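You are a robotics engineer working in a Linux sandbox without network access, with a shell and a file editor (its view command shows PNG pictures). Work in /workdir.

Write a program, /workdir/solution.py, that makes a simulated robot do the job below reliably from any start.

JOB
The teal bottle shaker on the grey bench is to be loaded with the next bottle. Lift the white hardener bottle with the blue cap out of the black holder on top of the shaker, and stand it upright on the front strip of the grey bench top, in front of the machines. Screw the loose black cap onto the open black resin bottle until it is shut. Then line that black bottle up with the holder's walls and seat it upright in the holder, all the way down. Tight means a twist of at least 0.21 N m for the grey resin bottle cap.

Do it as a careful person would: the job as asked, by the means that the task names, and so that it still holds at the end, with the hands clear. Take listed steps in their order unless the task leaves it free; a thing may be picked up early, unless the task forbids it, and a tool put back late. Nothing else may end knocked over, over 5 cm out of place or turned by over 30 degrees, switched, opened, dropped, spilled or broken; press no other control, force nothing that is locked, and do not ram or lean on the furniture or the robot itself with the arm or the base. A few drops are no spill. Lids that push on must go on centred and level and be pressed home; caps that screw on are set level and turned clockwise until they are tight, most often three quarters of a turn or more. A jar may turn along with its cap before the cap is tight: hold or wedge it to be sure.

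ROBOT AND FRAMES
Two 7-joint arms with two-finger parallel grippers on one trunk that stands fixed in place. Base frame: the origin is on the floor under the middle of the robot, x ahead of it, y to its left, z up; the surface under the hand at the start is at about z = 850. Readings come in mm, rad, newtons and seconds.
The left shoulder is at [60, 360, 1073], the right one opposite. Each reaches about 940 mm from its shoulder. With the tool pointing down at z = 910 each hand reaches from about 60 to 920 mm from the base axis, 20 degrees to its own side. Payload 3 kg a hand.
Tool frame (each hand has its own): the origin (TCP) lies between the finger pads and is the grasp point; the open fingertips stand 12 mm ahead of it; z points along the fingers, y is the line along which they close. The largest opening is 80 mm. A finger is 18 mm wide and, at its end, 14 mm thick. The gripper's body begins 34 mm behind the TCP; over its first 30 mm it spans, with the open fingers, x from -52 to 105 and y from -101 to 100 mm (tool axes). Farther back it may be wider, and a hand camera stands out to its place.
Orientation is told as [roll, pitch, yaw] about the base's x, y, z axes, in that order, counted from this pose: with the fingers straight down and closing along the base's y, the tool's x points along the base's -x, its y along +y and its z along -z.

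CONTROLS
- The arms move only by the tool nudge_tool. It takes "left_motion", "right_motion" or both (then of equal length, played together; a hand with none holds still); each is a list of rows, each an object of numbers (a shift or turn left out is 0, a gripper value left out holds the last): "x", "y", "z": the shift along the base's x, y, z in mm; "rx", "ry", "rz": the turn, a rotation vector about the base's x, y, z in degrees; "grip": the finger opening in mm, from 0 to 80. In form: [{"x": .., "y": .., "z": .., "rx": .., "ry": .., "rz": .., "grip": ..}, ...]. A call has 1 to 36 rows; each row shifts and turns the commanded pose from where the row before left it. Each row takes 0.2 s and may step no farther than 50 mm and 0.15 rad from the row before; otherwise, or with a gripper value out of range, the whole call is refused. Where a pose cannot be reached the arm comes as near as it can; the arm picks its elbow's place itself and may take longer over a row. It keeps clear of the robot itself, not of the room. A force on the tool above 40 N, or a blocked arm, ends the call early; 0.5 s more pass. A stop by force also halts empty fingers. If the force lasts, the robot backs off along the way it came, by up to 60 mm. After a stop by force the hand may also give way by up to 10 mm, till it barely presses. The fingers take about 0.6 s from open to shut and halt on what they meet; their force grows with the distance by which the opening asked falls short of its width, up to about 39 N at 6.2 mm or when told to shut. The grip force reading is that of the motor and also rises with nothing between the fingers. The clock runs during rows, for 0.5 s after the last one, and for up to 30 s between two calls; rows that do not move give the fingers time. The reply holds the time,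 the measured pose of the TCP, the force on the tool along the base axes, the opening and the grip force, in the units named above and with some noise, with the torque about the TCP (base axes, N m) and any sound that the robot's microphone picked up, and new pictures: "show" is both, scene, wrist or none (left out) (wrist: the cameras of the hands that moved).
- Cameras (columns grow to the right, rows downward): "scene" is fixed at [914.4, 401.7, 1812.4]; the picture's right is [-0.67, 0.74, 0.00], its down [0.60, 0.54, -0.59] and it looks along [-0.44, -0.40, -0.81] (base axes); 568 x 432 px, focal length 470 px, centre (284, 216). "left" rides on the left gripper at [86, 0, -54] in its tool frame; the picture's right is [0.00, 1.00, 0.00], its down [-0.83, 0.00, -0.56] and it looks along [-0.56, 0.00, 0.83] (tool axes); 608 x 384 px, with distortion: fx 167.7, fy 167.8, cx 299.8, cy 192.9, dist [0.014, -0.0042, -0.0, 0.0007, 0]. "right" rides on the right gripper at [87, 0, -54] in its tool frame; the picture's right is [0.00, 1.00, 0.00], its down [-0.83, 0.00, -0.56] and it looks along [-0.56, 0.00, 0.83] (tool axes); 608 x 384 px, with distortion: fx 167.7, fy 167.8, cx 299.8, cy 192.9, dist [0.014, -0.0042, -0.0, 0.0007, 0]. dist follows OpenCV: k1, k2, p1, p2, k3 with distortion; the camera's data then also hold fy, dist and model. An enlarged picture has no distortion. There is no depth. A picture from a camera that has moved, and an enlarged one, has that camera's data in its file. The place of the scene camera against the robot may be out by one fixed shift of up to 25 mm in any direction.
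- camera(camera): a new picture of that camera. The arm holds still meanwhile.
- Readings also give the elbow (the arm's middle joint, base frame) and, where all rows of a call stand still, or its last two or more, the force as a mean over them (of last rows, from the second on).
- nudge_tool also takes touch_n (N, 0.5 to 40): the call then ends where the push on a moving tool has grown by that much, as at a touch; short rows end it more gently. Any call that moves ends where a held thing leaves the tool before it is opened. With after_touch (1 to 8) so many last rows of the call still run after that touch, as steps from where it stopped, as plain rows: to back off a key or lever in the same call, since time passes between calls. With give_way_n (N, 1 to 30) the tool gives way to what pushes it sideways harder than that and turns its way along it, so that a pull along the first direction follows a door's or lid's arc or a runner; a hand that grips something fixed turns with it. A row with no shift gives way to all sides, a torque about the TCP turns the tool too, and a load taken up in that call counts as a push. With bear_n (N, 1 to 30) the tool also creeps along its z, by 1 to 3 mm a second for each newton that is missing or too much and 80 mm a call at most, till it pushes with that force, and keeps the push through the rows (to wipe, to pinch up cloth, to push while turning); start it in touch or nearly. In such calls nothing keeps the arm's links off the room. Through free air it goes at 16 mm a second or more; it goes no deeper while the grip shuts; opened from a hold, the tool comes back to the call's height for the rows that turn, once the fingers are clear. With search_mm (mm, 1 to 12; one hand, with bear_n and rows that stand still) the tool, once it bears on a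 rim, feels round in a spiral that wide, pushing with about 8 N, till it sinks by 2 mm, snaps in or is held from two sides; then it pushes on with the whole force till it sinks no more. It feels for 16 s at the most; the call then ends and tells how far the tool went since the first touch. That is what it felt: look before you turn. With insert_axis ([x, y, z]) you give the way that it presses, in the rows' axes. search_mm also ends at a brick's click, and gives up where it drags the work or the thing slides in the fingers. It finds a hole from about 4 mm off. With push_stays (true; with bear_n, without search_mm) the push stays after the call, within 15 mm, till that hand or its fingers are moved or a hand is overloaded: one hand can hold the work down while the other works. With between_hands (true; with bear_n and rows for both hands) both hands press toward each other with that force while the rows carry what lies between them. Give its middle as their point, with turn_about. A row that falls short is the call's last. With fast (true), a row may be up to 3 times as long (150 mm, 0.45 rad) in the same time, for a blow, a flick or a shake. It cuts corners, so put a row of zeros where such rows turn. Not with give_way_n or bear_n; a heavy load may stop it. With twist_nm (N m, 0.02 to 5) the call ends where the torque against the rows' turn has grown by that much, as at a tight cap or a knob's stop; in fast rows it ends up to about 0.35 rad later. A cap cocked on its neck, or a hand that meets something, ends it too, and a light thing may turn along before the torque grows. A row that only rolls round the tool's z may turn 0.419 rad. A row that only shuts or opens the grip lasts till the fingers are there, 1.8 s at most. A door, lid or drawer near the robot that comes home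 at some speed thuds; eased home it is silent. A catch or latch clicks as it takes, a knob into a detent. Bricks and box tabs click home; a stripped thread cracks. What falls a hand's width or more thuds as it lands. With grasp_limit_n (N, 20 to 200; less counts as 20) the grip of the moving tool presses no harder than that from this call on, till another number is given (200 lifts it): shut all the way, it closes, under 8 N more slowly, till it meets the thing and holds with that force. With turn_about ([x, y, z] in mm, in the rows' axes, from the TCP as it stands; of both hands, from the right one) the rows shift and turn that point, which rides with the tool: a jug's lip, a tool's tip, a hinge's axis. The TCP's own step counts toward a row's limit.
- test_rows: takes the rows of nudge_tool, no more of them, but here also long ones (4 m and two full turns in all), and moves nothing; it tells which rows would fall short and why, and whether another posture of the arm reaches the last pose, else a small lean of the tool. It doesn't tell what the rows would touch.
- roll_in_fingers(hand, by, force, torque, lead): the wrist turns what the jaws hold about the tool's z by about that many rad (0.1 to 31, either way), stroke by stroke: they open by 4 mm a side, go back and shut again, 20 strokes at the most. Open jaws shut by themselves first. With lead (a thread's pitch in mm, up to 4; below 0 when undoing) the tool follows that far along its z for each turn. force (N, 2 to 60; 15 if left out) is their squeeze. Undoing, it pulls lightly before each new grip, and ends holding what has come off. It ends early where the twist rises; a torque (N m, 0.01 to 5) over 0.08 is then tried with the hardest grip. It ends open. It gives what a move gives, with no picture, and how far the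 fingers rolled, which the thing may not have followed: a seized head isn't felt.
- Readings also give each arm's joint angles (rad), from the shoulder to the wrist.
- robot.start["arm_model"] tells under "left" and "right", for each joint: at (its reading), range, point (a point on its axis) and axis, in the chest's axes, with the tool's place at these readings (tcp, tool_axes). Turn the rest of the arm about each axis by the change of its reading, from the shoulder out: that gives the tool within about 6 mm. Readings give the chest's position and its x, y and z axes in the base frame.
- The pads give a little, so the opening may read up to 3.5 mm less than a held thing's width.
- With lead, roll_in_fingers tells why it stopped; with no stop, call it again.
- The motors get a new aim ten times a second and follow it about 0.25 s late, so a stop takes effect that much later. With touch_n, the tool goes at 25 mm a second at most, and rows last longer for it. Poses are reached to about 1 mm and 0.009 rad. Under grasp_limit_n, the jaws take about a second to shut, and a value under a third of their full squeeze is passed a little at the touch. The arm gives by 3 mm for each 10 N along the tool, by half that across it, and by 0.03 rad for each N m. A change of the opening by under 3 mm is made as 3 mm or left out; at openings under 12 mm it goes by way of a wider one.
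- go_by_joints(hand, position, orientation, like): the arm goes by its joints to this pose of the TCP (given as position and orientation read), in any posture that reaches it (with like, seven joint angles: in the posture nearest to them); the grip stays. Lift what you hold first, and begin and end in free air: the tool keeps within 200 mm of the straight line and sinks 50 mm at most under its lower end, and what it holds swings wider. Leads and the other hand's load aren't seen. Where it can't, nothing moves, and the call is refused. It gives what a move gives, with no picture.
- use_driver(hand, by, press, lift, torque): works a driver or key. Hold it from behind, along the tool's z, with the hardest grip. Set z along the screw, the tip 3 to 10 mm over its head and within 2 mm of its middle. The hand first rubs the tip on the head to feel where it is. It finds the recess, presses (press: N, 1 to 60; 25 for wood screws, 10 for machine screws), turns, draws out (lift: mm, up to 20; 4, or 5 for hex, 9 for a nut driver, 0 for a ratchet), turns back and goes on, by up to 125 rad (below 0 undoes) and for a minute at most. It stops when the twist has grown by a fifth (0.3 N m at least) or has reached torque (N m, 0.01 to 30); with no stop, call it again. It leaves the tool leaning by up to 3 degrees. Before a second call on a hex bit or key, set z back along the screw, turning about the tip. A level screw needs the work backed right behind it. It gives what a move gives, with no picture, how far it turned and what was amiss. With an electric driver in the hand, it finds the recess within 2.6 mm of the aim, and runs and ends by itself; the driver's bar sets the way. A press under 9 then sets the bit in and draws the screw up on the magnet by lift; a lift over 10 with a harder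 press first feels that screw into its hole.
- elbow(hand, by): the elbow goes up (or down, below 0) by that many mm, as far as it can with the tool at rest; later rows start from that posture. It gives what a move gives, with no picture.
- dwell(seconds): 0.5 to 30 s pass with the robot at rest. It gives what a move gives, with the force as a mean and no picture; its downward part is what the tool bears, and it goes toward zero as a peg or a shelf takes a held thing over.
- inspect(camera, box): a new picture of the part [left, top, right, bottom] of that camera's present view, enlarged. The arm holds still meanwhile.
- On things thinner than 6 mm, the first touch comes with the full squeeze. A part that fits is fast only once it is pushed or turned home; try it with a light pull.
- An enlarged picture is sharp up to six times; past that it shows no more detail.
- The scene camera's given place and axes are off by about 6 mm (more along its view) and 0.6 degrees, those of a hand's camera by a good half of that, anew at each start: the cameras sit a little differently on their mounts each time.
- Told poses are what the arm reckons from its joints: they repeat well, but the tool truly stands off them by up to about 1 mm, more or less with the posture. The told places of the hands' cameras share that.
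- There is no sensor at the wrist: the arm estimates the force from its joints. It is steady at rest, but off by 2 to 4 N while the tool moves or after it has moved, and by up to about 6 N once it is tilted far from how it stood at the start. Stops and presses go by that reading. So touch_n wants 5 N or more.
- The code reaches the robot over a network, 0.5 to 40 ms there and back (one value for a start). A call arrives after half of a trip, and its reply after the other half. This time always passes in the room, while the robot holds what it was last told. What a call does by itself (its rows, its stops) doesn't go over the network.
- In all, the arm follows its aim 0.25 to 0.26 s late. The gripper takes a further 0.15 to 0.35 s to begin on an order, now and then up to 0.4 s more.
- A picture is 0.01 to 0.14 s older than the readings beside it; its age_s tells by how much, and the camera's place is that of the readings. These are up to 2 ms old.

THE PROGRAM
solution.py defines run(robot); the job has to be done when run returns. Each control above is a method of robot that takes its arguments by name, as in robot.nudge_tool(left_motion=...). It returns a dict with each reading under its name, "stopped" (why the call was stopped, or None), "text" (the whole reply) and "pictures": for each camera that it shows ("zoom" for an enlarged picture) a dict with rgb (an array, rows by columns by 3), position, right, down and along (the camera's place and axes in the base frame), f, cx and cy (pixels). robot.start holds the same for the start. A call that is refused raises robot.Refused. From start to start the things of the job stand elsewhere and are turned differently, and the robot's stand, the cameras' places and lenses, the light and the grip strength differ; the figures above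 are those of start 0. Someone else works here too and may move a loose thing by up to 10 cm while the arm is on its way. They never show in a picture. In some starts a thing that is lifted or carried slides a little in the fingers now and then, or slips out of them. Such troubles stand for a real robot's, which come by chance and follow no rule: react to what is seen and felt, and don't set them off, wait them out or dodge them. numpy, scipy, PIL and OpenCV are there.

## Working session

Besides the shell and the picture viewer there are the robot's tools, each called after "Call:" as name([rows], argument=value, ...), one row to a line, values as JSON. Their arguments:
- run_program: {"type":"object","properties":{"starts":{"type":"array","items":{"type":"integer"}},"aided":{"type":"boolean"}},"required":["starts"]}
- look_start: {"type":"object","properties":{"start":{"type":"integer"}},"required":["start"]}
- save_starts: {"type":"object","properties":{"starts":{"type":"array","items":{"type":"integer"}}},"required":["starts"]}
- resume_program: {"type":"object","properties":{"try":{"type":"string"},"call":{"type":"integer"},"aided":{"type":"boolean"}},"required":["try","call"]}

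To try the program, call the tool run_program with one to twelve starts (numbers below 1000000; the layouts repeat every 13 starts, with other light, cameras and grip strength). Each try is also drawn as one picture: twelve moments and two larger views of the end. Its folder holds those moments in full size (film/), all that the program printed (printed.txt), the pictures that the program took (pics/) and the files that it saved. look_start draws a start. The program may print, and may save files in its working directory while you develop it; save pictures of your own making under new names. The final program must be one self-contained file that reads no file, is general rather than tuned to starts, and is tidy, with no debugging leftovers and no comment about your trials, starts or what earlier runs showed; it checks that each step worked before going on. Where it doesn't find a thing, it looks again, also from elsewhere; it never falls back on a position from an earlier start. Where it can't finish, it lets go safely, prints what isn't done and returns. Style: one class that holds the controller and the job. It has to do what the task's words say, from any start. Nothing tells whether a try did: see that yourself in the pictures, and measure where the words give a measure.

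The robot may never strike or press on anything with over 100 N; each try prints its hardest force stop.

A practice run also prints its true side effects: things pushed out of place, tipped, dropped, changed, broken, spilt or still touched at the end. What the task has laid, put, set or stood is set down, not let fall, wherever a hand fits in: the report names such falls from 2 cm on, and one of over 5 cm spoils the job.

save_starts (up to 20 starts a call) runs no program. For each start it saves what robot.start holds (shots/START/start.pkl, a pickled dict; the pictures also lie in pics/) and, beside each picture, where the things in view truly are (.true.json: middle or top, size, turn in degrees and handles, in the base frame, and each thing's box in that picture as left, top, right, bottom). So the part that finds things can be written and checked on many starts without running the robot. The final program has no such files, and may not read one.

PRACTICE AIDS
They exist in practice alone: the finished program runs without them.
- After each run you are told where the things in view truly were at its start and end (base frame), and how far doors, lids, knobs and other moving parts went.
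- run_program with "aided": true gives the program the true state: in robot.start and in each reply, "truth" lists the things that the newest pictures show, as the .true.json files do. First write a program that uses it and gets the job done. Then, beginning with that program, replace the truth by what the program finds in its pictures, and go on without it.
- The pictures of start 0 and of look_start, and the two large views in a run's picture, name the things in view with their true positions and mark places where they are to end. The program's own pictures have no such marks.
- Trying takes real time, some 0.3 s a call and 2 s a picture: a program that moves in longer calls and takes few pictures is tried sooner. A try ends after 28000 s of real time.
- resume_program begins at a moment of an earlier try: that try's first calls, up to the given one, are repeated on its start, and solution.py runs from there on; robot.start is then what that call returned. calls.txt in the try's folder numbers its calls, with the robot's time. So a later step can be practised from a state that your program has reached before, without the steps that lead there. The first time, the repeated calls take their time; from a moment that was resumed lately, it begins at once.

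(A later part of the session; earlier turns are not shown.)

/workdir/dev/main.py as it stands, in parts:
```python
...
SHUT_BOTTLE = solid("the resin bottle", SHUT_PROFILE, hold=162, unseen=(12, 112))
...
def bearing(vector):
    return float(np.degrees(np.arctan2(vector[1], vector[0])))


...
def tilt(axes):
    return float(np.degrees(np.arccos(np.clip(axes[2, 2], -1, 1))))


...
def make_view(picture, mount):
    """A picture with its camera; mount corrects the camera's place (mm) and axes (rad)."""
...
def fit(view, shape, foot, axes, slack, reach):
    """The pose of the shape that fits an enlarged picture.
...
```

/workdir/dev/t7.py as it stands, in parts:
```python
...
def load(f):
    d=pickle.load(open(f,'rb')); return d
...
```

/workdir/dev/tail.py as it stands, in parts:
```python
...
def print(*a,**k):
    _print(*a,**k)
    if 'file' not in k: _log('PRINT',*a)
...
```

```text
truly, at the end (base frame, mm): hardener bottle middle [512.0, 236.0, 924.0], turned 129.0 degrees; resin bench front edge top [510.0, 360.0, 850.0], turned -90.0 degrees; grey resin bottle middle [739.0, -189.0, 1030.0], turned 91.0 degrees; hardener bottle cap middle [512.0, 236.0, 991.0], turned 129.0 degrees; sooty hot end middle [520.0, 150.0, 873.0], turned -90.0 degrees; ultrasonic cleaner lid middle [754.0, 130.0, 1005.0], turned to -0.0 degrees (shut 0.0, open 95.0); sooty hot end middle [520.0, 80.0, 873.0], turned -90.0 degrees; ultrasonic cleaner power switch middle [674.0, 200.0, 902.0], turned to -7.0 degrees (shut -7.0, open 7.0); ultrasonic cleaner clean button middle [674.0, 155.0, 898.0], slid to -0.0 (shut 0.0, open 3.0); curing chamber door middle [662.0, 466.0, 1044.0], turned to 0.0 degrees (shut 0.0, open 110.0); washed resin rabbit middle [514.0, 510.0, 882.0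], turned -90.0 degrees; washed resin castle middle [510.0, 410.0, 882.0], turned -90.0 degrees
truly, parts that move: ultrasonic cleaner lid turns from 0 (shut) to 95 (open) degrees: -0 at the start, -0 to -0 on the way, -0 at the end; vacuum pot power switch turns from -7 (shut) to 7 (open) degrees: -7 at the start, -7 to -7 on the way, -7 at the end; curing chamber door turns from 0 (shut) to 110 (open) degrees: 0 at the start, 0 to 0 on the way, 0 at the end; ultrasonic cleaner power switch turns from -7 (shut) to 7 (open) degrees: -7 at the start, -7 to -7 on the way, -7 at the end; ultrasonic cleaner clean button slides from 0 (shut) to 3 (open) mm: -0 at the start, -0 to -0 on the way, -0 at the end; bottle shaker holder slides from -8 (shut) to 8 (open) mm: -0 at the start, -0 to -0 on the way, 0 at the end; vacuum pot lid turns from 0 (shut) to 100 (open) degrees: -0 at the start, -0 to -0 on the way, -0 at the end; bottle shaker mix button slides from 0 (shut) to 3 (open) mm: -0 at the start, -0 to -0 on the way, -0 at the end
The shaker is loaded.

start 407: the program ran to its end; ended at 217 s after 152 calls; force stops 0; side effects: none; picture: runs/023_start407/film.png
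truly, at the start (base frame, mm): hardener bottle middle [790.0, -190.0, 1020.0], turned 90.0 degrees; resin bench front edge top [560.0, 360.0, 850.0], turned -90.0 degrees; grey resin bottle middle [564.0, -86.0, 934.0], turned -156.0 degrees; ultrasonic cleaner lid middle [804.0, 130.0, 1005.0], turned to -0.0 degrees (shut 0.0, open 95.0); sooty hot end middle [570.0, 150.0, 873.0], turned -90.0 degrees; ultrasonic cleaner clean button middle [724.0, 155.0, 898.0], slid to -0.0 (shut 0.0, open 3.0); ultrasonic cleaner power switch middle [724.0, 200.0, 902.0], turned to -7.0 degrees (shut -7.0, open 7.0); sooty hot end middle [570.0, 80.0, 873.0], turned -90.0 degrees; hardener bottle cap middle [790.0, -190.0, 1087.0], turned 90.0 degrees; stirring stick middle [696.0, -460.0, 920.0], turned 90.0 degrees; grey resin bottle cap middle [550.0, -250.0, 860.0], turned 90.0 degrees; mixing cup middle [570.0, -530.0, 893.0], turned -110.0 degrees; curing chamber door middle [712.0, 466.0, 1044.0], turned to 0.0 degrees (shut 0.0, open 110.0); stirrer pot middle [680.0, -460.0, 890.0], turned 90.0 degrees; bottle shaker plug middle [740.0, -345.0, 882.0], turned 90.0 degrees; bottle shaker power switch middle [695.0, -135.0, 902.0], turned to -7.0 degrees (shut -7.0, open 7.0)
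truly, at the end (base frame, mm): hardener bottle middle [560.0, 235.0, 924.0], turned 127.0 degrees; resin bench front edge top [560.0, 360.0, 850.0], turned -90.0 degrees; grey resin bottle middle [789.0, -190.0, 1030.0], turned -179.0 degrees; hardener bottle cap middle [560.0, 235.0, 991.0], turned 127.0 degrees; sooty hot end middle [570.0, 150.0, 873.0], turned -90.0 degrees; sooty hot end middle [570.0, 80.0, 873.0], turned -90.0 degrees; ultrasonic cleaner lid middle [804.0, 130.0, 1005.0], turned to -0.0 degrees (shut 0.0, open 95.0); ultrasonic cleaner clean button middle [724.0, 155.0, 898.0], slid to -0.0 (shut 0.0, open 3.0); ultrasonic cleaner power switch middle [724.0, 200.0, 902.0], turned to -7.0 degrees (shut -7.0, open 7.0); curing chamber door middle [712.0, 466.0, 1044.0], turned to 0.0 degrees (shut 0.0, open 110.0); washed resin rabbit middle [564.0, 510.0, 882.0], turned -90.0 degrees
truly, parts that move: ultrasonic cleaner lid turns from 0 (shut) to 95 (open) degrees: -0 at the start, -0 to -0 on the way, -0 at the end; ultrasonic cleaner clean button slides from 0 (shut) to 3 (open) mm: -0 at the start, -0 to -0 on the way, -0 at the end; ultrasonic cleaner power switch turns from -7 (shut) to 7 (open) degrees: -7 at the start, -7 to -7 on the way, -7 at the end; curing chamber door turns from 0 (shut) to 110 (open) degrees: 0 at the start, 0 to 0 on the way, 0 at the end; bottle shaker power switch turns from -7 (shut) to 7 (open) degrees: -7 at the start, -7 to -7 on the way, -7 at the end; bottle shaker mix button slides from 0 (shut) to 3 (open) mm: -0 at the start, -0 to -0 on the way, -0 at the end; bottle shaker holder slides from -8 (shut) to 8 (open) mm: -0 at the start, -0 to -0 on the way, -0 at the end; vacuum pot power switch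 turns from -7 (shut) to 7 (open) degrees: -7 at the start, -7 to -7 on the way, -7 at the end
The shaker is loaded.

start 408: the program ran to its end; ended at 214 s after 150 calls; force stops 0; side effects: none; picture: runs/023_start408/film.png
truly, at the start (base frame, mm): hardener bottle middle [792.0, -234.0, 1020.0], turned -165.0 degrees; resin bench front edge top [560.0, 310.0, 850.0], turned -90.0 degrees; grey resin bottle middle [554.0, -168.0, 934.0], turned 165.0 degrees; hardener bottle cap middle [792.0, -234.0, 1087.0], turned -165.0 degrees; grey resin bottle cap middle [550.0, -300.0, 860.0], turned 90.0 degrees; bottle shaker mix button middle [695.0, -225.0, 898.0], slid to -0.0 (shut 0.0, open 3.0); ultrasonic cleaner lid middle [804.0, 80.0, 1005.0], turned to -0.0 degrees (shut 0.0, open 95.0); bottle shaker power switch middle [695.0, -185.0, 902.0], turned to -7.0 degrees (shut -7.0, open 7.0); sooty hot end middle [570.0, 100.0, 873.0], turned -90.0 degrees; curing chamber door middle [712.0, 416.0, 1044.0], turned to 0.0 degrees (shut 0.0, open 110.0); sooty hot end middle [570.0, 30.0, 873.0], turned -90.0 degrees; bottle shaker holder middle [790.0, -240.0, 960.0], slid to -0.0 (shut -8.0, open 8.0); ultrasonic cleaner power switch middle [723.0, 150.0, 902.0], turned to -7.0 degrees (shut -7.0, open 7.0); ultrasonic cleaner clean button middle [724.0, 105.0, 898.0], slid to -0.0 (shut 0.0, open 3.0); bottle shaker plug middle [740.0, -395.0, 882.0], turned 90.0 degrees; stirring stick middle [697.0, -510.0, 920.0], turned 90.0 degrees
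truly, at the end (base frame, mm): hardener bottle middle [561.0, 187.0, 924.0], turned -127.0 degrees; resin bench front edge top [560.0, 310.0, 850.0], turned -90.0 degrees; grey resin bottle middle [790.0, -241.0, 1030.0], turned -178.0 degrees; hardener bottle cap middle [561.0, 187.0, 991.0], turned -127.0 degrees; sooty hot end middle [570.0, 100.0, 873.0], turned -90.0 degrees; ultrasonic cleaner lid middle [804.0, 80.0, 1005.0], turned to -0.0 degrees (shut 0.0, open 95.0); sooty hot end middle [570.0, 30.0, 873.0], turned -90.0 degrees; ultrasonic cleaner power switch middle [723.0, 150.0, 902.0], turned to -7.0 degrees (shut -7.0, open 7.0); ultrasonic cleaner clean button middle [724.0, 105.0, 898.0], slid to -0.0 (shut 0.0, open 3.0); curing chamber door middle [712.0, 416.0, 1044.0], turned to 0.0 degrees (shut 0.0, open 110.0); washed resin castle middle [560.0, 360.0, 882.0], turned -90.0 degrees
truly, parts that move: bottle shaker mix button slides from 0 (shut) to 3 (open) mm: -0 at the start, -0 to -0 on the way, -0 at the end; ultrasonic cleaner lid turns from 0 (shut) to 95 (open) degrees: -0 at the start, -0 to -0 on the way, -0 at the end; bottle shaker power switch turns from -7 (shut) to 7 (open) degrees: -7 at the start, -7 to -7 on the way, -7 at the end; curing chamber door turns from 0 (shut) to 110 (open) degrees: 0 at the start, 0 to 0 on the way, 0 at the end; bottle shaker holder slides from -8 (shut) to 8 (open) mm: -0 at the start, -0 to -0 on the way, -0 at the end; ultrasonic cleaner power switch turns from -7 (shut) to 7 (open) degrees: -7 at the start, -7 to -7 on the way, -7 at the end; ultrasonic cleaner clean button slides from 0 (shut) to 3 (open) mm: -0 at the start, -0 to -0 on the way, -0 at the end; vacuum pot power switch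 turns from -7 (shut) to 7 (open) degrees: -7 at the start, -7 to -7 on the way, -7 at the end
The shaker is loaded.

start 409: the program ran to its end; ended at 248 s after 173 calls; force stops 0; side effects: none; picture: runs/023_start409/film.png
truly, at the start (base frame, mm): hardener bottle middle [840.0, -190.0, 1020.0], turned 90.0 degrees; resin bench front edge top [610.0, 360.0, 850.0], turned -90.0 degrees; grey resin bottle middle [640.0, -98.0, 934.0], turned 62.0 degrees; sooty hot end middle [620.0, 80.0, 873.0], turned -90.0 degrees; sooty hot end middle [620.0, 150.0, 873.0], turned -90.0 degrees; hardener bottle cap middle [840.0, -190.0, 1087.0], turned 90.0 degrees; stirring stick middle [746.0, -460.0, 920.0], turned 90.0 degrees; mixing cup middle [620.0, -530.0, 893.0], turned -110.0 degrees; ultrasonic cleaner lid middle [854.0, 130.0, 1005.0], turned to -0.0 degrees (shut 0.0, open 95.0); ultrasonic cleaner clean button middle [774.0, 155.0, 898.0], slid to -0.0 (shut 0.0, open 3.0); stirrer pot middle [730.0, -460.0, 890.0], turned 90.0 degrees; grey resin bottle cap middle [600.0, -250.0, 860.0], turned 90.0 degrees; ultrasonic cleaner power switch middle [773.0, 200.0, 902.0], turned to -7.0 degrees (shut -7.0, open 7.0); bottle shaker plug middle [790.0, -345.0, 882.0], turned 90.0 degrees
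truly, at the end (base frame, mm): hardener bottle middle [613.0, 239.0, 924.0], turned 124.0 degrees; resin bench front edge top [610.0, 360.0, 850.0], turned -90.0 degrees; grey resin bottle middle [840.0, -191.0, 1030.0], turned 92.0 degrees; bottle shaker holder well top [840.0, -190.0, 946.0], turned -90.0 degrees; hardener bottle cap middle [613.0, 239.0, 991.0], turned 124.0 degrees; sooty hot end middle [620.0, 150.0, 873.0], turned -90.0 degrees; sooty hot end middle [620.0, 80.0, 873.0], turned -90.0 degrees; ultrasonic cleaner lid middle [854.0, 130.0, 1005.0], turned to -0.0 degrees (shut 0.0, open 95.0); ultrasonic cleaner clean button middle [774.0, 155.0, 898.0], slid to -0.0 (shut 0.0, open 3.0); ultrasonic cleaner power switch middle [773.0, 200.0, 902.0], turned to -7.0 degrees (shut -7.0, open 7.0)
truly, parts that move: ultrasonic cleaner lid turns from 0 (shut) to 95 (open) degrees: -0 at the start, -0 to -0 on the way, -0 at the end; ultrasonic cleaner clean button slides from 0 (shut) to 3 (open) mm: -0 at the start, -0 to -0 on the way, -0 at the end; ultrasonic cleaner power switch turns from -7 (shut) to 7 (open) degrees: -7 at the start, -7 to -7 on the way, -7 at the end; bottle shaker power switch turns from -7 (shut) to 7 (open) degrees: -7 at the start, -7 to -7 on the way, -7 at the end; bottle shaker mix button slides from 0 (shut) to 3 (open) mm: -0 at the start, -0 to -0 on the way, -0 at the end; bottle shaker holder slides from -8 (shut) to 8 (open) mm: -0 at the start, -0 to -0 on the way, 0 at the end; vacuum pot power switch turns from -7 (shut) to 7 (open) degrees: -7 at the start, -7 to -7 on the way, -7 at the end; curing chamber door turns from 0 (shut) to 110 (open) degrees: 0 at the start, 0 to 0 on the way, 0 at the end
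Could not screw the cap onto the resin bottle: the black cap slipped out of the fingers
The shaker is loaded.

start 410: the program ran to its end; ended at 226 s after 152 calls; force stops 0; side effects: none; picture: runs/023_start410/film.png
truly, at the start (base frame, mm): hardener bottle middle [740.0, -190.0, 1020.0], turned 90.0 degrees; resin bench front edge top [510.0, 360.0, 850.0], turned -90.0 degrees; grey resin bottle middle [533.0, -105.0, 934.0], turned -131.0 degrees; bottle shaker holder well top [740.0, -190.0, 946.0], turned -90.0 degrees; ultrasonic cleaner lid middle [754.0, 130.0, 1005.0], turned to -0.0 degrees (shut 0.0, open 95.0); ultrasonic cleaner power switch middle [674.0, 200.0, 902.0], turned to -7.0 degrees (shut -7.0, open 7.0); hardener bottle cap middle [740.0, -190.0, 1087.0], turned 90.0 degrees; curing chamber door middle [662.0, 466.0, 1044.0], turned to 0.0 degrees (shut 0.0, open 110.0); ultrasonic cleaner clean button middle [674.0, 155.0, 898.0], slid to -0.0 (shut 0.0, open 3.0); sooty hot end middle [520.0, 150.0, 873.0], turned -90.0 degrees; stirring stick middle [646.0, -460.0, 920.0], turned 90.0 degrees; sooty hot end middle [520.0, 80.0, 873.0], turned -90.0 degrees; bottle shaker holder middle [740.0, -190.0, 960.0], slid to -0.0 (shut -8.0, open 8.0); grey resin bottle cap middle [500.0, -250.0, 860.0], turned 90.0 degrees; bottle shaker plug middle [690.0, -345.0, 882.0], turned 90.0 degrees; curing chamber cure button middle [655.0, 462.0, 896.0], slid to -0.0 (shut 0.0, open 3.0)
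truly, at the end (base frame, mm): hardener bottle middle [512.0, 238.0, 924.0], turned 129.0 degrees; resin bench front edge top [510.0, 360.0, 850.0], turned -90.0 degrees; grey resin bottle middle [740.0, -190.0, 1030.0], turned -90.0 degrees; bottle shaker holder well top [740.0, -190.0, 946.0], turned -90.0 degrees; hardener bottle cap middle [512.0, 238.0, 991.0], turned 129.0 degrees; sooty hot end middle [520.0, 150.0, 873.0], turned -90.0 degrees; ultrasonic cleaner lid middle [754.0, 130.0, 1005.0], turned to -0.0 degrees (shut 0.0, open 95.0); sooty hot end middle [520.0, 80.0, 873.0], turned -90.0 degrees; ultrasonic cleaner power switch middle [674.0, 200.0, 902.0], turned to -7.0 degrees (shut -7.0, open 7.0); ultrasonic cleaner clean button middle [674.0, 155.0, 898.0], slid to -0.0 (shut 0.0, open 3.0); curing chamber door middle [662.0, 466.0, 1044.0], turned to 0.0 degrees (shut 0.0, open 110.0); washed resin rabbit middle [514.0, 510.0, 882.0], turned -90.0 degrees; washed resin castle middle [510.0, 410.0, 882.0], turned -90.0 degrees
truly, parts that move: ultrasonic cleaner lid turns from 0 (shut) to 95 (open) degrees: -0 at the start, -0 to -0 on the way, -0 at the end; ultrasonic cleaner power switch turns from -7 (shut) to 7 (open) degrees: -7 at the start, -7 to -7 on the way, -7 at the end; curing chamber door turns from 0 (shut) to 110 (open) degrees: 0 at the start, 0 to 0 on the way, 0 at the end; ultrasonic cleaner clean button slides from 0 (shut) to 3 (open) mm: -0 at the start, -0 to -0 on the way, -0 at the end; bottle shaker holder slides from -8 (shut) to 8 (open) mm: -0 at the start, -0 to -0 on the way, -0 at the end; curing chamber cure button slides from 0 (shut) to 3 (open) mm: -0 at the start, -0 to -0 on the way, -0 at the end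; bottle shaker mix button slides from 0 (shut) to 3 (open) mm: -0 at the start, -0 to -0 on the way, -0 at the end; bottle shaker power switch turns from -7 (shut) to 7 (open) degrees: -7 at the start, -7 to -7 on the way, -7 at the end
The shaker is loaded.

start 411: the program ran to its end; ended at 247 s after 166 calls; force stops 0; side effects: none; picture: runs/023_start411/film.png
truly, at the start (base frame, mm): hardener bottle middle [740.0, -190.0, 1020.0], turned 90.0 degrees; resin bench front edge top [510.0, 360.0, 850.0], turned -90.0 degrees; grey resin bottle middle [532.0, -93.0, 934.0], turned 99.0 degrees; hardener bottle cap middle [740.0, -190.0, 1087.0], turned 90.0 degrees; grey resin bottle cap middle [500.0, -250.0, 860.0], turned 90.0 degrees; stirring stick middle [646.0, -460.0, 920.0], turned 90.0 degrees; mixing cup middle [520.0, -530.0, 893.0], turned -110.0 degrees; stirrer pot middle [630.0, -460.0, 890.0], turned 90.0 degrees; bottle shaker plug middle [690.0, -345.0, 882.0], turned 90.0 degrees; bottle shaker mix button middle [645.0, -175.0, 898.0], slid to -0.0 (shut 0.0, open 3.0); bottle shaker holder middle [740.0, -190.0, 960.0], slid to -0.0 (shut -8.0, open 8.0); bottle shaker power switch middle [645.0, -135.0, 902.0], turned to -7.0 degrees (shut -7.0, open 7.0); vacuum pot power switch middle [725.0, -495.0, 905.0], turned to -7.0 degrees (shut -7.0, open 7.0); ultrasonic cleaner lid middle [754.0, 130.0, 1005.0], turned to -0.0 degrees (shut 0.0, open 95.0); mixing cup middle [520.0, -620.0, 893.0], turned -82.0 degrees; bottle shaker middle [740.0, -190.0, 892.0], turned -90.0 degrees
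truly, at the end (base frame, mm): hardener bottle middle [509.0, 234.0, 924.0], turned 129.0 degrees; resin bench front edge top [510.0, 360.0, 850.0], turned -90.0 degrees; grey resin bottle middle [738.0, -191.0, 1030.0], turned 90.0 degrees; hardener bottle cap middle [509.0, 234.0, 991.0], turned 129.0 degrees; sooty hot end middle [520.0, 150.0, 873.0], turned -90.0 degrees; ultrasonic cleaner lid middle [754.0, 130.0, 1005.0], turned to -0.0 degrees (shut 0.0, open 95.0); sooty hot end middle [520.0, 80.0, 873.0], turned -90.0 degrees; ultrasonic cleaner power switch middle [673.0, 200.0, 902.0], turned to -7.0 degrees (shut -7.0, open 7.0); ultrasonic cleaner clean button middle [674.0, 155.0, 898.0], slid to -0.0 (shut 0.0, open 3.0); curing chamber door middle [662.0, 466.0, 1044.0], turned to 0.0 degrees (shut 0.0, open 110.0); washed resin rabbit middle [514.0, 510.0, 882.0], turned -90.0 degrees; washed resin castle middle [510.0, 410.0, 882.0], turned -90.0 degrees
truly, parts that move: bottle shaker mix button slides from 0 (shut) to 3 (open) mm: -0 at the start, -0 to -0 on the way, -0 at the end; bottle shaker holder slides from -8 (shut) to 8 (open) mm: -0 at the start, -0 to 0.3 on the way, 0.3 at the end; bottle shaker power switch turns from -7 (shut) to 7 (open) degrees: -7 at the start, -7 to -7 on the way, -7 at the end; vacuum pot power switch turns from -7 (shut) to 7 (open) degrees: -7 at the start, -7 to -7 on the way, -7 at the end; ultrasonic cleaner lid turns from 0 (shut) to 95 (open) degrees: -0 at the start, -0 to -0 on the way, -0 at the end; curing chamber door turns from 0 (shut) to 110 (open) degrees: 0 at the start, 0 to 0 on the way, 0 at the end; ultrasonic cleaner clean button slides from 0 (shut) to 3 (open) mm: -0 at the start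, -0 to -0 on the way, -0 at the end; ultrasonic cleaner power switch turns from -7 (shut) to 7 (open) degrees: -7 at the start, -7 to -7 on the way, -7 at the end
The shaker is loaded.
```

View /workdir/runs/023_start403/film.png

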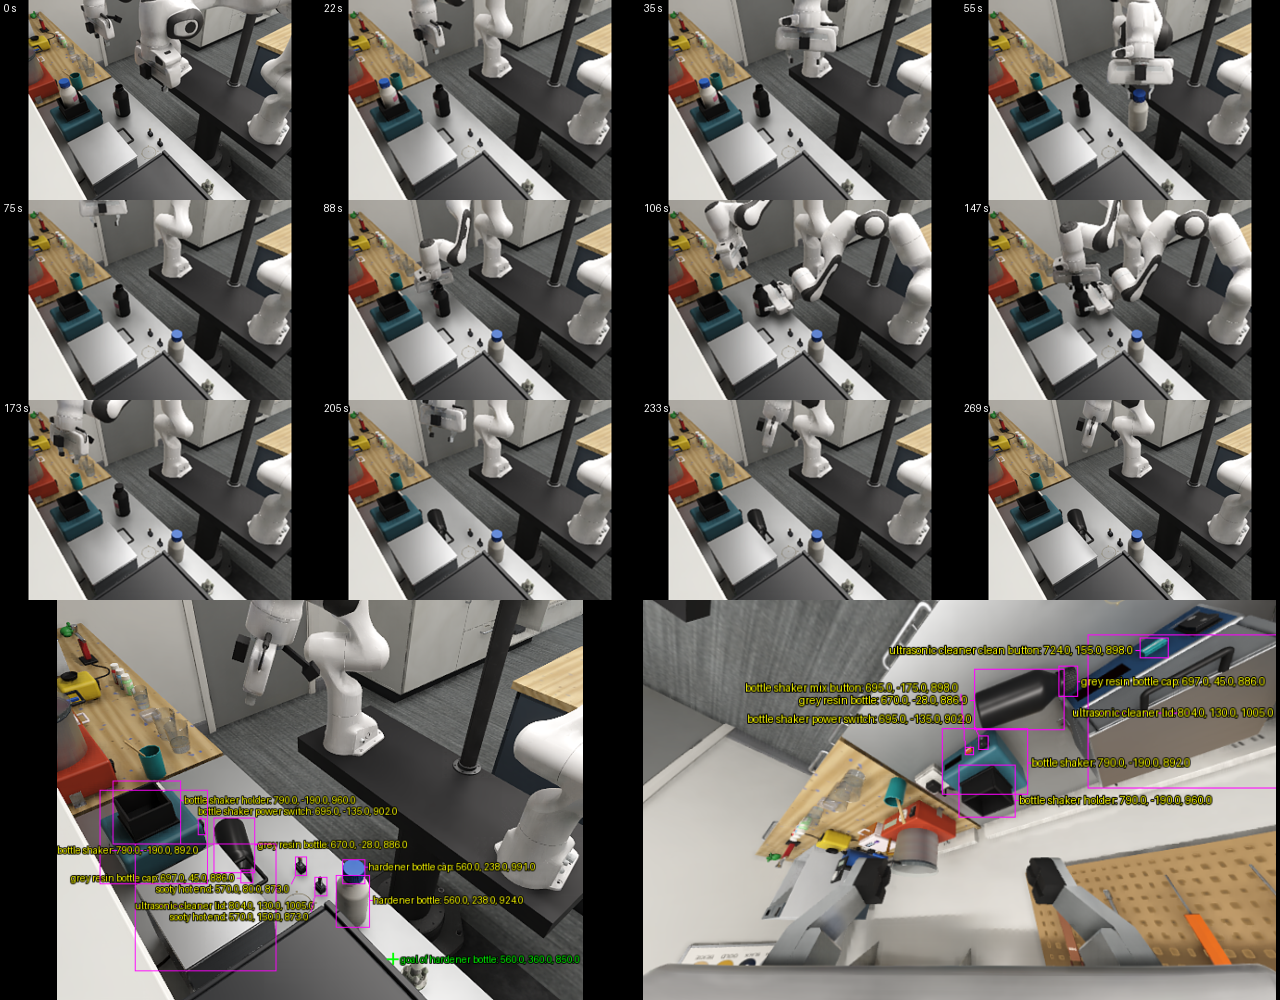

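```bash
cd /workdir && ls runs/023_start403 && sed -n 125,160p runs/023_start403/calls.txt | cut -c1-250
```

```text
calls.txt
film
film.png
pics
printed.txt
solution.py
125 181.5 s inspect
126 183.4 s nudge_tool
127 185.7 s nudge_tool
128 187.6 s nudge_tool
129 187.6 s camera
130 187.6 s inspect
131 190.4 s nudge_tool
132 192.7 s nudge_tool
133 194.0 s nudge_tool
134 195.4 s nudge_tool
135 197.4 s nudge_tool
136 199.4 s dwell
137 200.7 s nudge_tool
138 203.0 s nudge_tool
139 203.9 s nudge_tool
140 203.9 s camera
141 204.9 s nudge_tool
142 204.9 s camera
143 205.3 s inspect
144 205.4 s inspect
145 205.7 s inspect
146 208.8 s nudge_tool
147 209.7 s nudge_tool
148 209.7 s camera
149 210.0 s inspect
150 210.2 s inspect
151 210.4 s inspect
152 215.6 s nudge_tool
153 216.5 s nudge_tool
154 216.5 s camera
155 216.8 s inspect
156 217.0 s inspect
157 219.8 s nudge_tool
158 220.8 s nudge_tool
159 220.8 s camera
160 221.8 s nudge_tool
```

```bash
cd /workdir
for s in 400 401 406 411 407; do echo "== $s"; awk '{printf "%s:%s ", $1, substr($4,1,3)} END{print ""}' runs/023_start$s/calls.txt | sed 's/nud/n/g; s/cam/C/g; s/ins/I/g' | tr ' ' '\n' | cut -d: -f2 | tr '\n' ' ' | sed 's/ //g'; echo; done; tail -45 runs/023_start411/calls.txt | tr '\n' ';'
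```

```text
== 400
nCICInnCICInnnCICInnnCICInnnCICInnnCInnCnnCInnCInnnnnnCInnnnCInnnCInnCInCInnnnnnCIngo_nnCInnnnCICInnnnnrolnnnnnnnnnngo_nnCInnnCInnCInnnCInnnnndwennnCInnCInnnCInnnnnnCInnnnnCInnnCI
== 401
nCICInnCICInnnCICInnnCICInnnCICInnnCInnCnnCInnCInnnnnnCInnnnCInnnCInnCInCInnnnnnCIngo_nnCInnnnCICInnnnnnrolnnnnnnnnnngo_nnCInnnCInCInnnCInnnCInnnnnnCInnnnnCInnnCI
== 406
nnCICInnCICInnnCICInnnCICInnnCICInnnCInnCnnCInnCInnnnnnCInnnnCInnnCInnCInCInnnnnnCIngo_nnCInnnnCICInnnnnnrolnnnnnnnnnngo_nnCInnnCInnCInnnCInnnCInnnnnnCInnnnnCInnnCI
== 411
nnCICInnCICInnnCICInnnCICInnnCICInnnCInnCnnCInnCInnnnnnCInnnnCInnnCInnCInCInnnnnnCIngo_nnCInnnnCICInnnnnnrolnnnnnnnnnngo_nnCInnnCInnCInnnCInnnCInnnnnnCInnnnnnCInnnnnCInnnCI
== 407
nCICInnCICInnnCICInnnCICInnnCICInnnCInnCnnCInnCInnnnnnCInnnnCInnnCInnCInCInnnnnnCIngo_nnCInnnnCICInnnnnnrolnnnnnnnnnngo_nnCInnnCInnCInnnCInnnnnnCInnnnnCInnnCI
122 182.1 s nudge_tool;123 182.1 s camera;124 182.2 s inspect;125 183.6 s nudge_tool;126 185.3 s nudge_tool;127 185.3 s camera;128 185.3 s inspect;129 187.2 s nudge_tool;130 190.7 s nudge_tool;131 192.4 s nudge_tool;132 192.4 s camera;133 192.4 s inspect;134 194.3 s nudge_tool;135 197.8 s nudge_tool;136 199.7 s nudge_tool;137 199.7 s camera;138 199.8 s inspect;139 202.6 s nudge_tool;140 204.2 s nudge_tool;141 205.7 s nudge_tool;142 207.8 s nudge_tool;143 209.3 s nudge_tool;144 210.2 s nudge_tool;145 210.2 s camera;146 210.2 s inspect;147 216.0 s nudge_tool;148 216.9 s nudge_tool;149 222.3 s nudge_tool;150 223.7 s nudge_tool;151 225.8 s nudge_tool;152 226.7 s nudge_tool;153 226.7 s camera;154 226.7 s inspect;155 229.6 s nudge_tool;156 230.5 s nudge_tool;157 237.6 s nudge_tool;158 239.3 s nudge_tool;159 240.8 s nudge_tool;160 240.8 s camera;161 240.9 s inspect;162 241.9 s nudge_tool;163 245.6 s nudge_tool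;164 246.5 s nudge_tool;165 246.5 s camera;166 246.6 s inspect;
```

```bash
cd /workdir && cat dev/tail.py; cat dev/inj_drop.py; cat dev/inj_flip.py; ls dev; ls runs | wc -l; ls runs/023_start411/pics | tail -24 | tr '\n' ' '
```

```text
# ======== dev logging (not part of the final program)
import pickle, inspect as _insp
_out=open('log.txt','w'); _n=[0]; _me=[None]; _truth={}; _calls=[0]
_NAMES={'the black cap':'grey resin bottle cap','the hardener':'hardener bottle','the resin bottle':'grey resin bottle','the holder':'bottle shaker holder'}
np.set_printoptions(precision=1,suppress=True,linewidth=200)
def _where():
    return '>'.join(f.function for f in reversed(_insp.stack(0)[2:]) if f.function in vars(ShakerLoader) and f.function not in('run','attempt','call','rows','enlarge','move'))
def _log(*a): print(f"[{_calls[0]} {_me[0].now['time_s']:.0f}s]",*a,file=_out,flush=True)
_print=print
def print(*a,**k):
    _print(*a,**k)
    if 'file' not in k: _log('PRINT',*a)
_fit=fit
def fit(view,shape,foot,axes,slack,reach):
    r=_fit(view,shape,foot,axes,slack,reach); _n[0]+=1
    t=_truth.get(_NAMES[shape.name]); e=''
    if t:
        c=np.array(t['centre'],float); c[2]=t.get('foot_top_z',[946])[0]; e=f"err {r.held_at-shape.hold*UP-c} ttilt {t.get('tilt')}"
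    w=_where()
    _log(f"fit{_n[0]} {w} {shape.name[4:]} {r.foot} d0 {r.foot-foot} tilt {tilt(r.axes):.1f} sup {r.support:.2f}",e)
    pickle.dump(dict(pic=view.picture,mount=_me[0].mount,shape=vars(shape),foot0=foot,axes0=axes,slack=slack,reach=reach,foot=r.foot,axes=r.axes,truth=t,where=w,tcp=_me[0].position(),wide=_me[0].wide),open(f'f{_n[0]:03d}.pkl','wb'))
    return r
_cal=calibrate
def calibrate(things):
    m,w=_cal(things); _log('mount',m[:3],np.degrees(m[3:]).round(2).tolist(),'worst %.2f'%w,[len(t) for t in things]); return m,w
_lab=label_bearing
def label_bearing(b):
    r=_lab(b); t=_truth.get('grey resin bottle'); _log('label',r,t and t['yaw']-90); return r
_fs=free_spot
def free_spot(view,near,avoid):
    r=_fs(view,near,avoid); t=_truth.get('resin bench front edge'); _log('spot',r,t and t['top']); pickle.dump(dict(pic=view.picture,mount=_me[0].mount,near=near,avoid=avoid),open(f'spot{_calls[0]}.pkl','wb')); return r
_last={}; _held=[None,None]
class _Spy:
    def __init__(s,robot): s.r=robot; s.start=robot.start; s.Refused=robot.Refused
    def __getattr__(s,control):
        def f(**k):
            me=_me[0]; _calls[0]+=1
            if 'INJECT' in globals(): INJECT(me,s.r,control,k,_where())
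            r=getattr(s.r,control)(**k); me.now.update(r)
            if control=='camera': me.wide=r['pictures']['right']
            for t in r.get('truth') or []:
                n=t['name']; _truth[n]=t
                if n not in('grey resin bottle','grey resin bottle cap','hardener bottle'): continue
                c=np.array(t['centre'])
                if me.load is not None and _NAMES[me.load.shape.name]==n:
                    o=np.r_[c-me.position(),t['tilt']]; _last.pop(n,None)
                    if n.endswith("cap"): o[3]=0
                    if _held[0]==n and np.abs(o-_held[1]).max()>3.5: _log('SLID',n,o,'was',_held[1],'tcp',me.position())
                    if _held[0]!=n or np.abs(o-_held[1]).max()>3.5: _held[:]=n,o
                elif not (n.endswith('cap') and me.bottle.shape is not OPEN_BOTTLE):
                    if n in _last and np.abs(c-_last[n]).max()>3.5: _log('NOW',n,c,'was',_last[n],'tilt',t['tilt'])
                    _last[n]=c
            if me.load is None: _held[0]=None
            else: _last.pop(_NAMES[me.load.shape.name],None)
            ex=[l[:110] for l in r['text'].split('\n') if l and not l.startswith(('left_','right_','chest','time','head pan')) and 'joints allow' not in l and control not in('camera','inspect')]
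            if ex: _log(control,_where(),me.position(),'w',me.now['right_grip_width'],ex)
            return r
        return f
def run(robot):
    _me[0]=ShakerLoader(_Spy(robot)); _me[0].run()

# drops a chosen load some seconds after its lift-off
_inj={}
def INJECT(me,robot,control,k,where):
    if 'rng' not in _inj:
        rng=_inj['rng']=np.random.default_rng(int(abs(sum(robot.start['right_position'])*1000+sum(robot.start['left_position'])*77)))
        _inj['who']=WHO[rng.integers(len(WHO))]; _inj['t']=rng.uniform(*WHEN); _log('INJ plan',_inj['who'],_inj['t'])
    if _inj.get('done'):
        if STOP and control!='dwell' and me.load is None and _inj['done']==1:
            robot.dwell(seconds=4); me.now.update(robot.nudge_tool(right_motion=[{'grip':80}])); _inj['done']=2
            me.rise(); r=robot.camera(camera='scene'); r2=robot.camera(camera='right')
            for t in r['truth']+r2['truth']:
                if t['name'] in('grey resin bottle','hardener bottle'): _print('AFTER',t['name'],t['centre'],'tilt',t.get('tilt'))
            raise KeyboardInterrupt
        return
    if me.load is None or control!='nudge_tool' or 'right_motion' not in k or me.load is not getattr(me,_inj['who']): return
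    t0=_inj.setdefault('t0',me.now['time_s']); rows=k['right_motion']
    n=int((_inj['t']-(me.now['time_s']-t0))/0.2)
    if n<len(rows):
        k['right_motion']=rows[:max(n,0)]+[{'grip':50},{},{},{'grip':0},{},{}]; k.pop('touch_n',None); _inj['done']=1
        _print('INJ drop',_inj['who'],round(_inj['t'],1),where)
_run0=run
def run(robot):
    try: _run0(robot)
    except KeyboardInterrupt: pass

# resume after the cap's slip on start 214
def _survey(self):
    self.left_parked=list(self.now["left_joint angles"]); self.mount=np.array(MOUNT)
    self.bottle.place=np.array([640.,-98,850]); self.cap.place=np.array([600.,-250,850])
    self.holder=np.array([840.,-190,946]); self.strip_x=611; self.hardener.place=np.array([612.,239,850])
ShakerLoader.survey=_survey
_uh=ShakerLoader.unload_hardener; _first=[1]
def _unload(self):
    if _first: _first.pop(); return
    _uh(self)
ShakerLoader.unload_hardener=_unload
def INJECT(me,robot,control,k,where):
    if 'turn_cap_over' in where and control!='camera' and control!='inspect': _log('L',where.split('>')[-1],me.position('left'),np.round(me.now['left_joint angles'],2).tolist(),me.now['left_grip_width'])
MOUNT= [3.4085578532582304, -1.2288560921379807, 2.9867564323943165, 0.002372475879970308, -0.002258820162303996, -0.007648915424471375]
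base.py
e1.py
e2.py
e3.py
e4.py
e5.py
e6.py
e7.py
e8.py
e9.py
fv.py
inj_drop.py
inj_flip.py
inj_swing.py
kin.py
main.py
main_v1.py
main_v2.py
main_v3.py
meas.py
mk.sh
out.sh
prof.pkl
prof.py
sheet.py
sum.py
t1.py
t2.py
t3.py
t4.py
t5.py
t6.py
t7.py
t8.py
tail.py
vis.py
99
156_right.json 156_right.png 157_zoom.json 157_zoom.png 161_right.json 161_right.png 162_zoom.json 162_zoom.png 170_right.json 170_right.png 171_zoom.json 171_zoom.png 179_right.json 179_right.png 180_zoom.json 180_zoom.png 187_right.json 187_right.png 188_zoom.json 188_zoom.png 193_right.json 193_right.png 194_zoom.json 194_zoom.png 
```

```bash
cd /workdir && python - <<'E'
from PIL import Image
d='runs/023_start411/pics/'
ims=[Image.open(d+n).convert('RGB') for n in ('170_right.png','171_zoom.png','179_right.png','180_zoom.png','187_right.png','188_zoom.png')]
W=Image.new('RGB',(1220,3*390))
for i,im in enumerate(ims):
    im.thumbnail((608,384)); W.paste(im,((i%2)*610,(i//2)*390))
W.save('/tmp/a411.png')
E
python - <<'E'
import json,numpy as np
for n in ('161_right','170_right','179_right','187_right'):
    j=json.load(open(f'/workdir/runs/023_start411/pics/{n}.json')); print(n,{k:(np.round(v,2).tolist() if isinstance(v,list) else v) for k,v in j.items() if k in('position','along','right')})
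E
```

```text
161_right {'position': [410.2, -133.6, 1043.5], 'right': [-0.33, 0.94, -0.0], 'along': [0.88, 0.31, -0.36]}
170_right {'position': [460.6, -214.6, 1179.1], 'right': [-0.24, 0.97, 0.0], 'along': [0.91, 0.22, -0.36]}
179_right {'position': [461.1, -215.5, 1179.6], 'right': [-0.24, 0.97, -0.0], 'along': [0.91, 0.23, -0.36]}
187_right {'position': [616.4, -222.3, 1157.2], 'right': [-0.25, 0.97, -0.0], 'along': [0.91, 0.23, -0.34]}
```

View /tmp/a411.png

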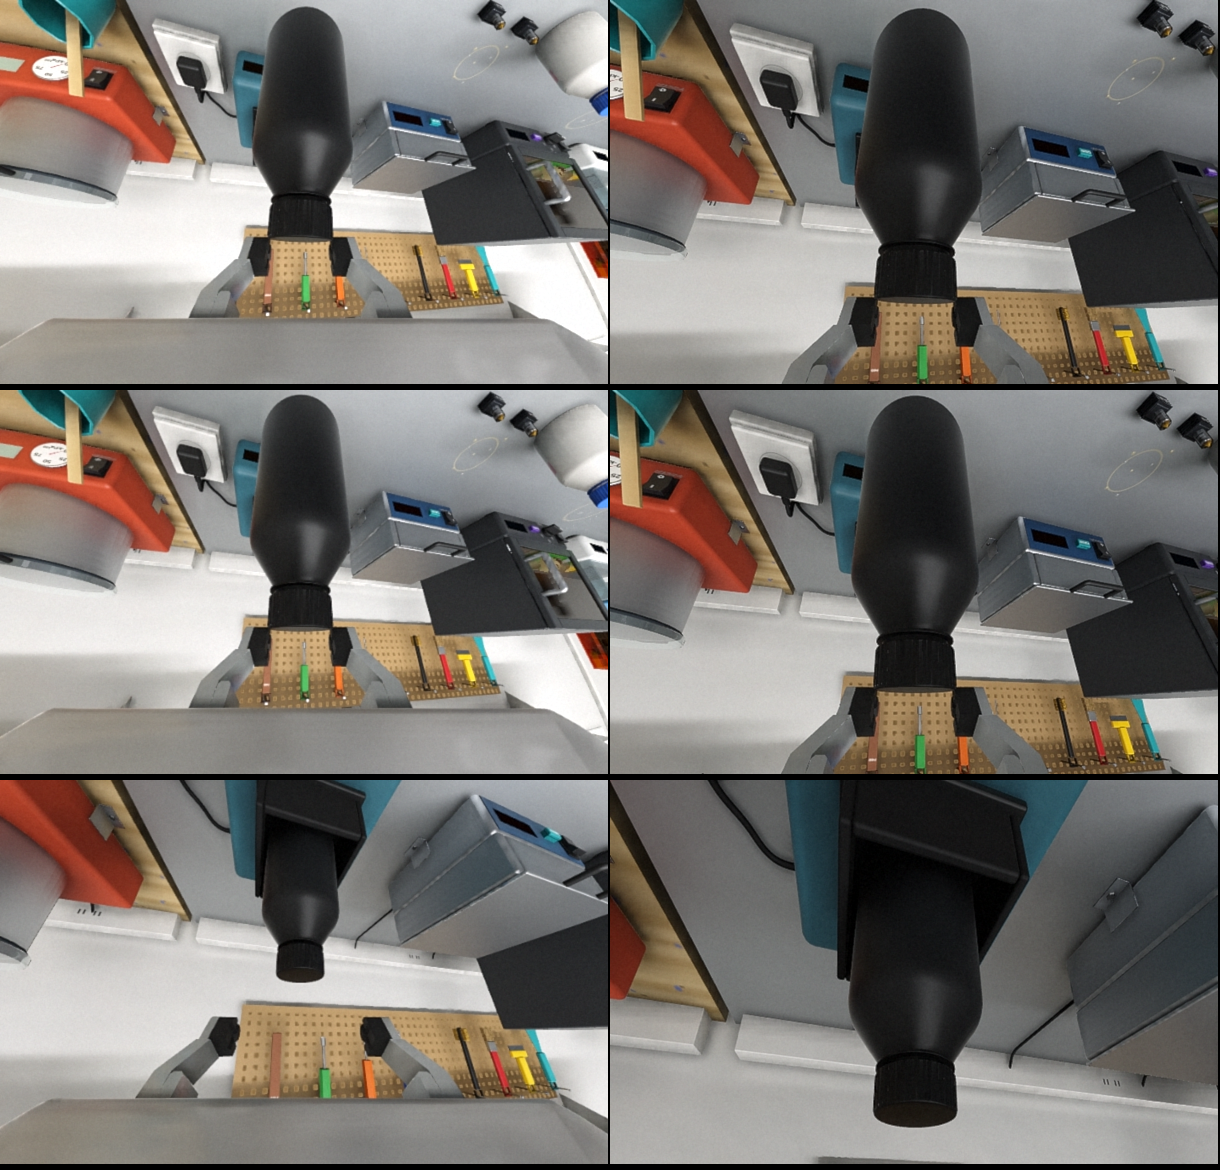

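```bash
cd /workdir && cat runs/023_start411/pics/171_zoom.json; echo; cat > dev/rp.py <<'E'
import json,sys,numpy as np
from PIL import Image
sys.path.insert(0,'/workdir/dev')
from main import *
np.set_printoptions(precision=1,suppress=True,linewidth=200)
def pic(run,name):
    j=json.load(open(f'/workdir/runs/{run}/pics/{name}.json')); j['rgb']=np.array(Image.open(f'/workdir/runs/{run}/pics/{name}.png').convert('RGB')); return j
CAM=np.column_stack([[0,1,0],[-0.829,0,-0.559],[-0.559,0,0.829]])
def tcp(p):
    A=np.column_stack([p['right'],p['down'],p['along']]); R=Rotation.from_matrix(A@CAM.T).as_matrix()
    return np.array(p['position'])-R@[87,0,-54],R
E
python - <<'E'
import sys,time; sys.path.insert(0,'/workdir/dev')
from rp import *
for w,z in (('170_right','171_zoom'),('179_right','180_zoom')):
    P,R=tcp(pic('023_start411',w)); zoom=make_view(pic('023_start411',z),np.zeros(6)); shape=SHUT_BOTTLE
    print(P)
    for swing, slide in product((0, -6, 6), (0, 7, 14, 21)):
        t=time.time()
        angles = [swing, bearing(R[:, 1]) - 90]
        axes = Rotation.from_euler("yz", angles, degrees=True).as_matrix()
        foot = P - (shape.hold + slide) * axes[:, 2]
        seen = fit(zoom, shape, foot, axes, (5, 0.3, 4, 0, 0.06, 0), 14)
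        print(swing,slide,'sup %.2f'%seen.support,seen.foot-P,'tilt %.1f'%tilt(seen.axes),'%.2fs'%(time.time()-t))
E
```

```text
{"position": [460.6, -214.6, 1179.1], "right": [-0.2372, 0.9715, 0.0025], "down": [0.3463, 0.0822, 0.9346], "along": [0.9077, 0.2225, -0.3559], "f": 212.5, "cx": 304.9, "cy": 241.5, "age_s": 0.031}
[ 559.9 -190.4 1185.1]
0 0 sup 0.23 [  -7.9   -1.8 -162.5] tilt 2.7 0.20s
0 7 sup 0.13 [  -4.4   -1.  -170. ] tilt 2.0 0.20s
0 14 sup 0.20 [  -1.1    0.1 -178.3] tilt 1.8 0.25s
0 21 sup 0.36 [   2.4    1.1 -184.9] tilt 0.3 0.30s
-6 0 sup 0.10 [  18.9    4.7 -161. ] tilt 6.7 0.18s
-6 7 sup 0.12 [  17.     4.3 -167.3] tilt 6.1 0.19s
-6 14 sup 0.17 [  19.4    5.1 -177.3] tilt 6.0 0.15s
-6 21 sup 0.31 [   7.7    2.4 -185.6] tilt 1.6 0.25s
6 0 sup 0.23 [  -9.1   -2.2 -161.6] tilt 5.3 0.19s
6 7 sup 0.16 [  -7.9   -2.  -168.5] tilt 3.4 0.18s
6 14 sup 0.16 [  -4.5   -0.9 -176.7] tilt 2.2 0.17s
6 21 sup 0.31 [ -10.3   -2.4 -183. ] tilt 4.8 0.20s
[ 560.2 -190.5 1185.6]
0 0 sup 0.18 [  -7.3   -1.8 -162.3] tilt 1.7 0.19s
0 7 sup 0.25 [  -4.3   -1.1 -170.3] tilt 1.4 0.20s
0 14 sup 0.34 [  -2.    -0.4 -176.5] tilt 1.5 0.24s
0 21 sup 0.91 [   2.4    0.9 -188. ] tilt 0.5 0.21s
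-6 0 sup 0.11 [   1.8    0.5 -162.1] tilt 1.4 0.18s
-6 7 sup 0.12 [   1.7    0.4 -169.6] tilt 0.4 0.21s
-6 14 sup 0.19 [   8.6    2.3 -177.1] tilt 2.3 0.17s
-6 21 sup 0.91 [   2.4    0.9 -188. ] tilt 0.5 0.22s
6 0 sup 0.18 [  -9.    -2.3 -161.4] tilt 5.7 0.17s
6 7 sup 0.22 [  -5.2   -1.3 -168.9] tilt 2.7 0.18s
6 14 sup 0.30 [  -2.4   -0.4 -176.1] tilt 2.1 0.23s
6 21 sup 0.24 [  -7.3   -1.6 -183.1] tilt 4.1 0.19s
```

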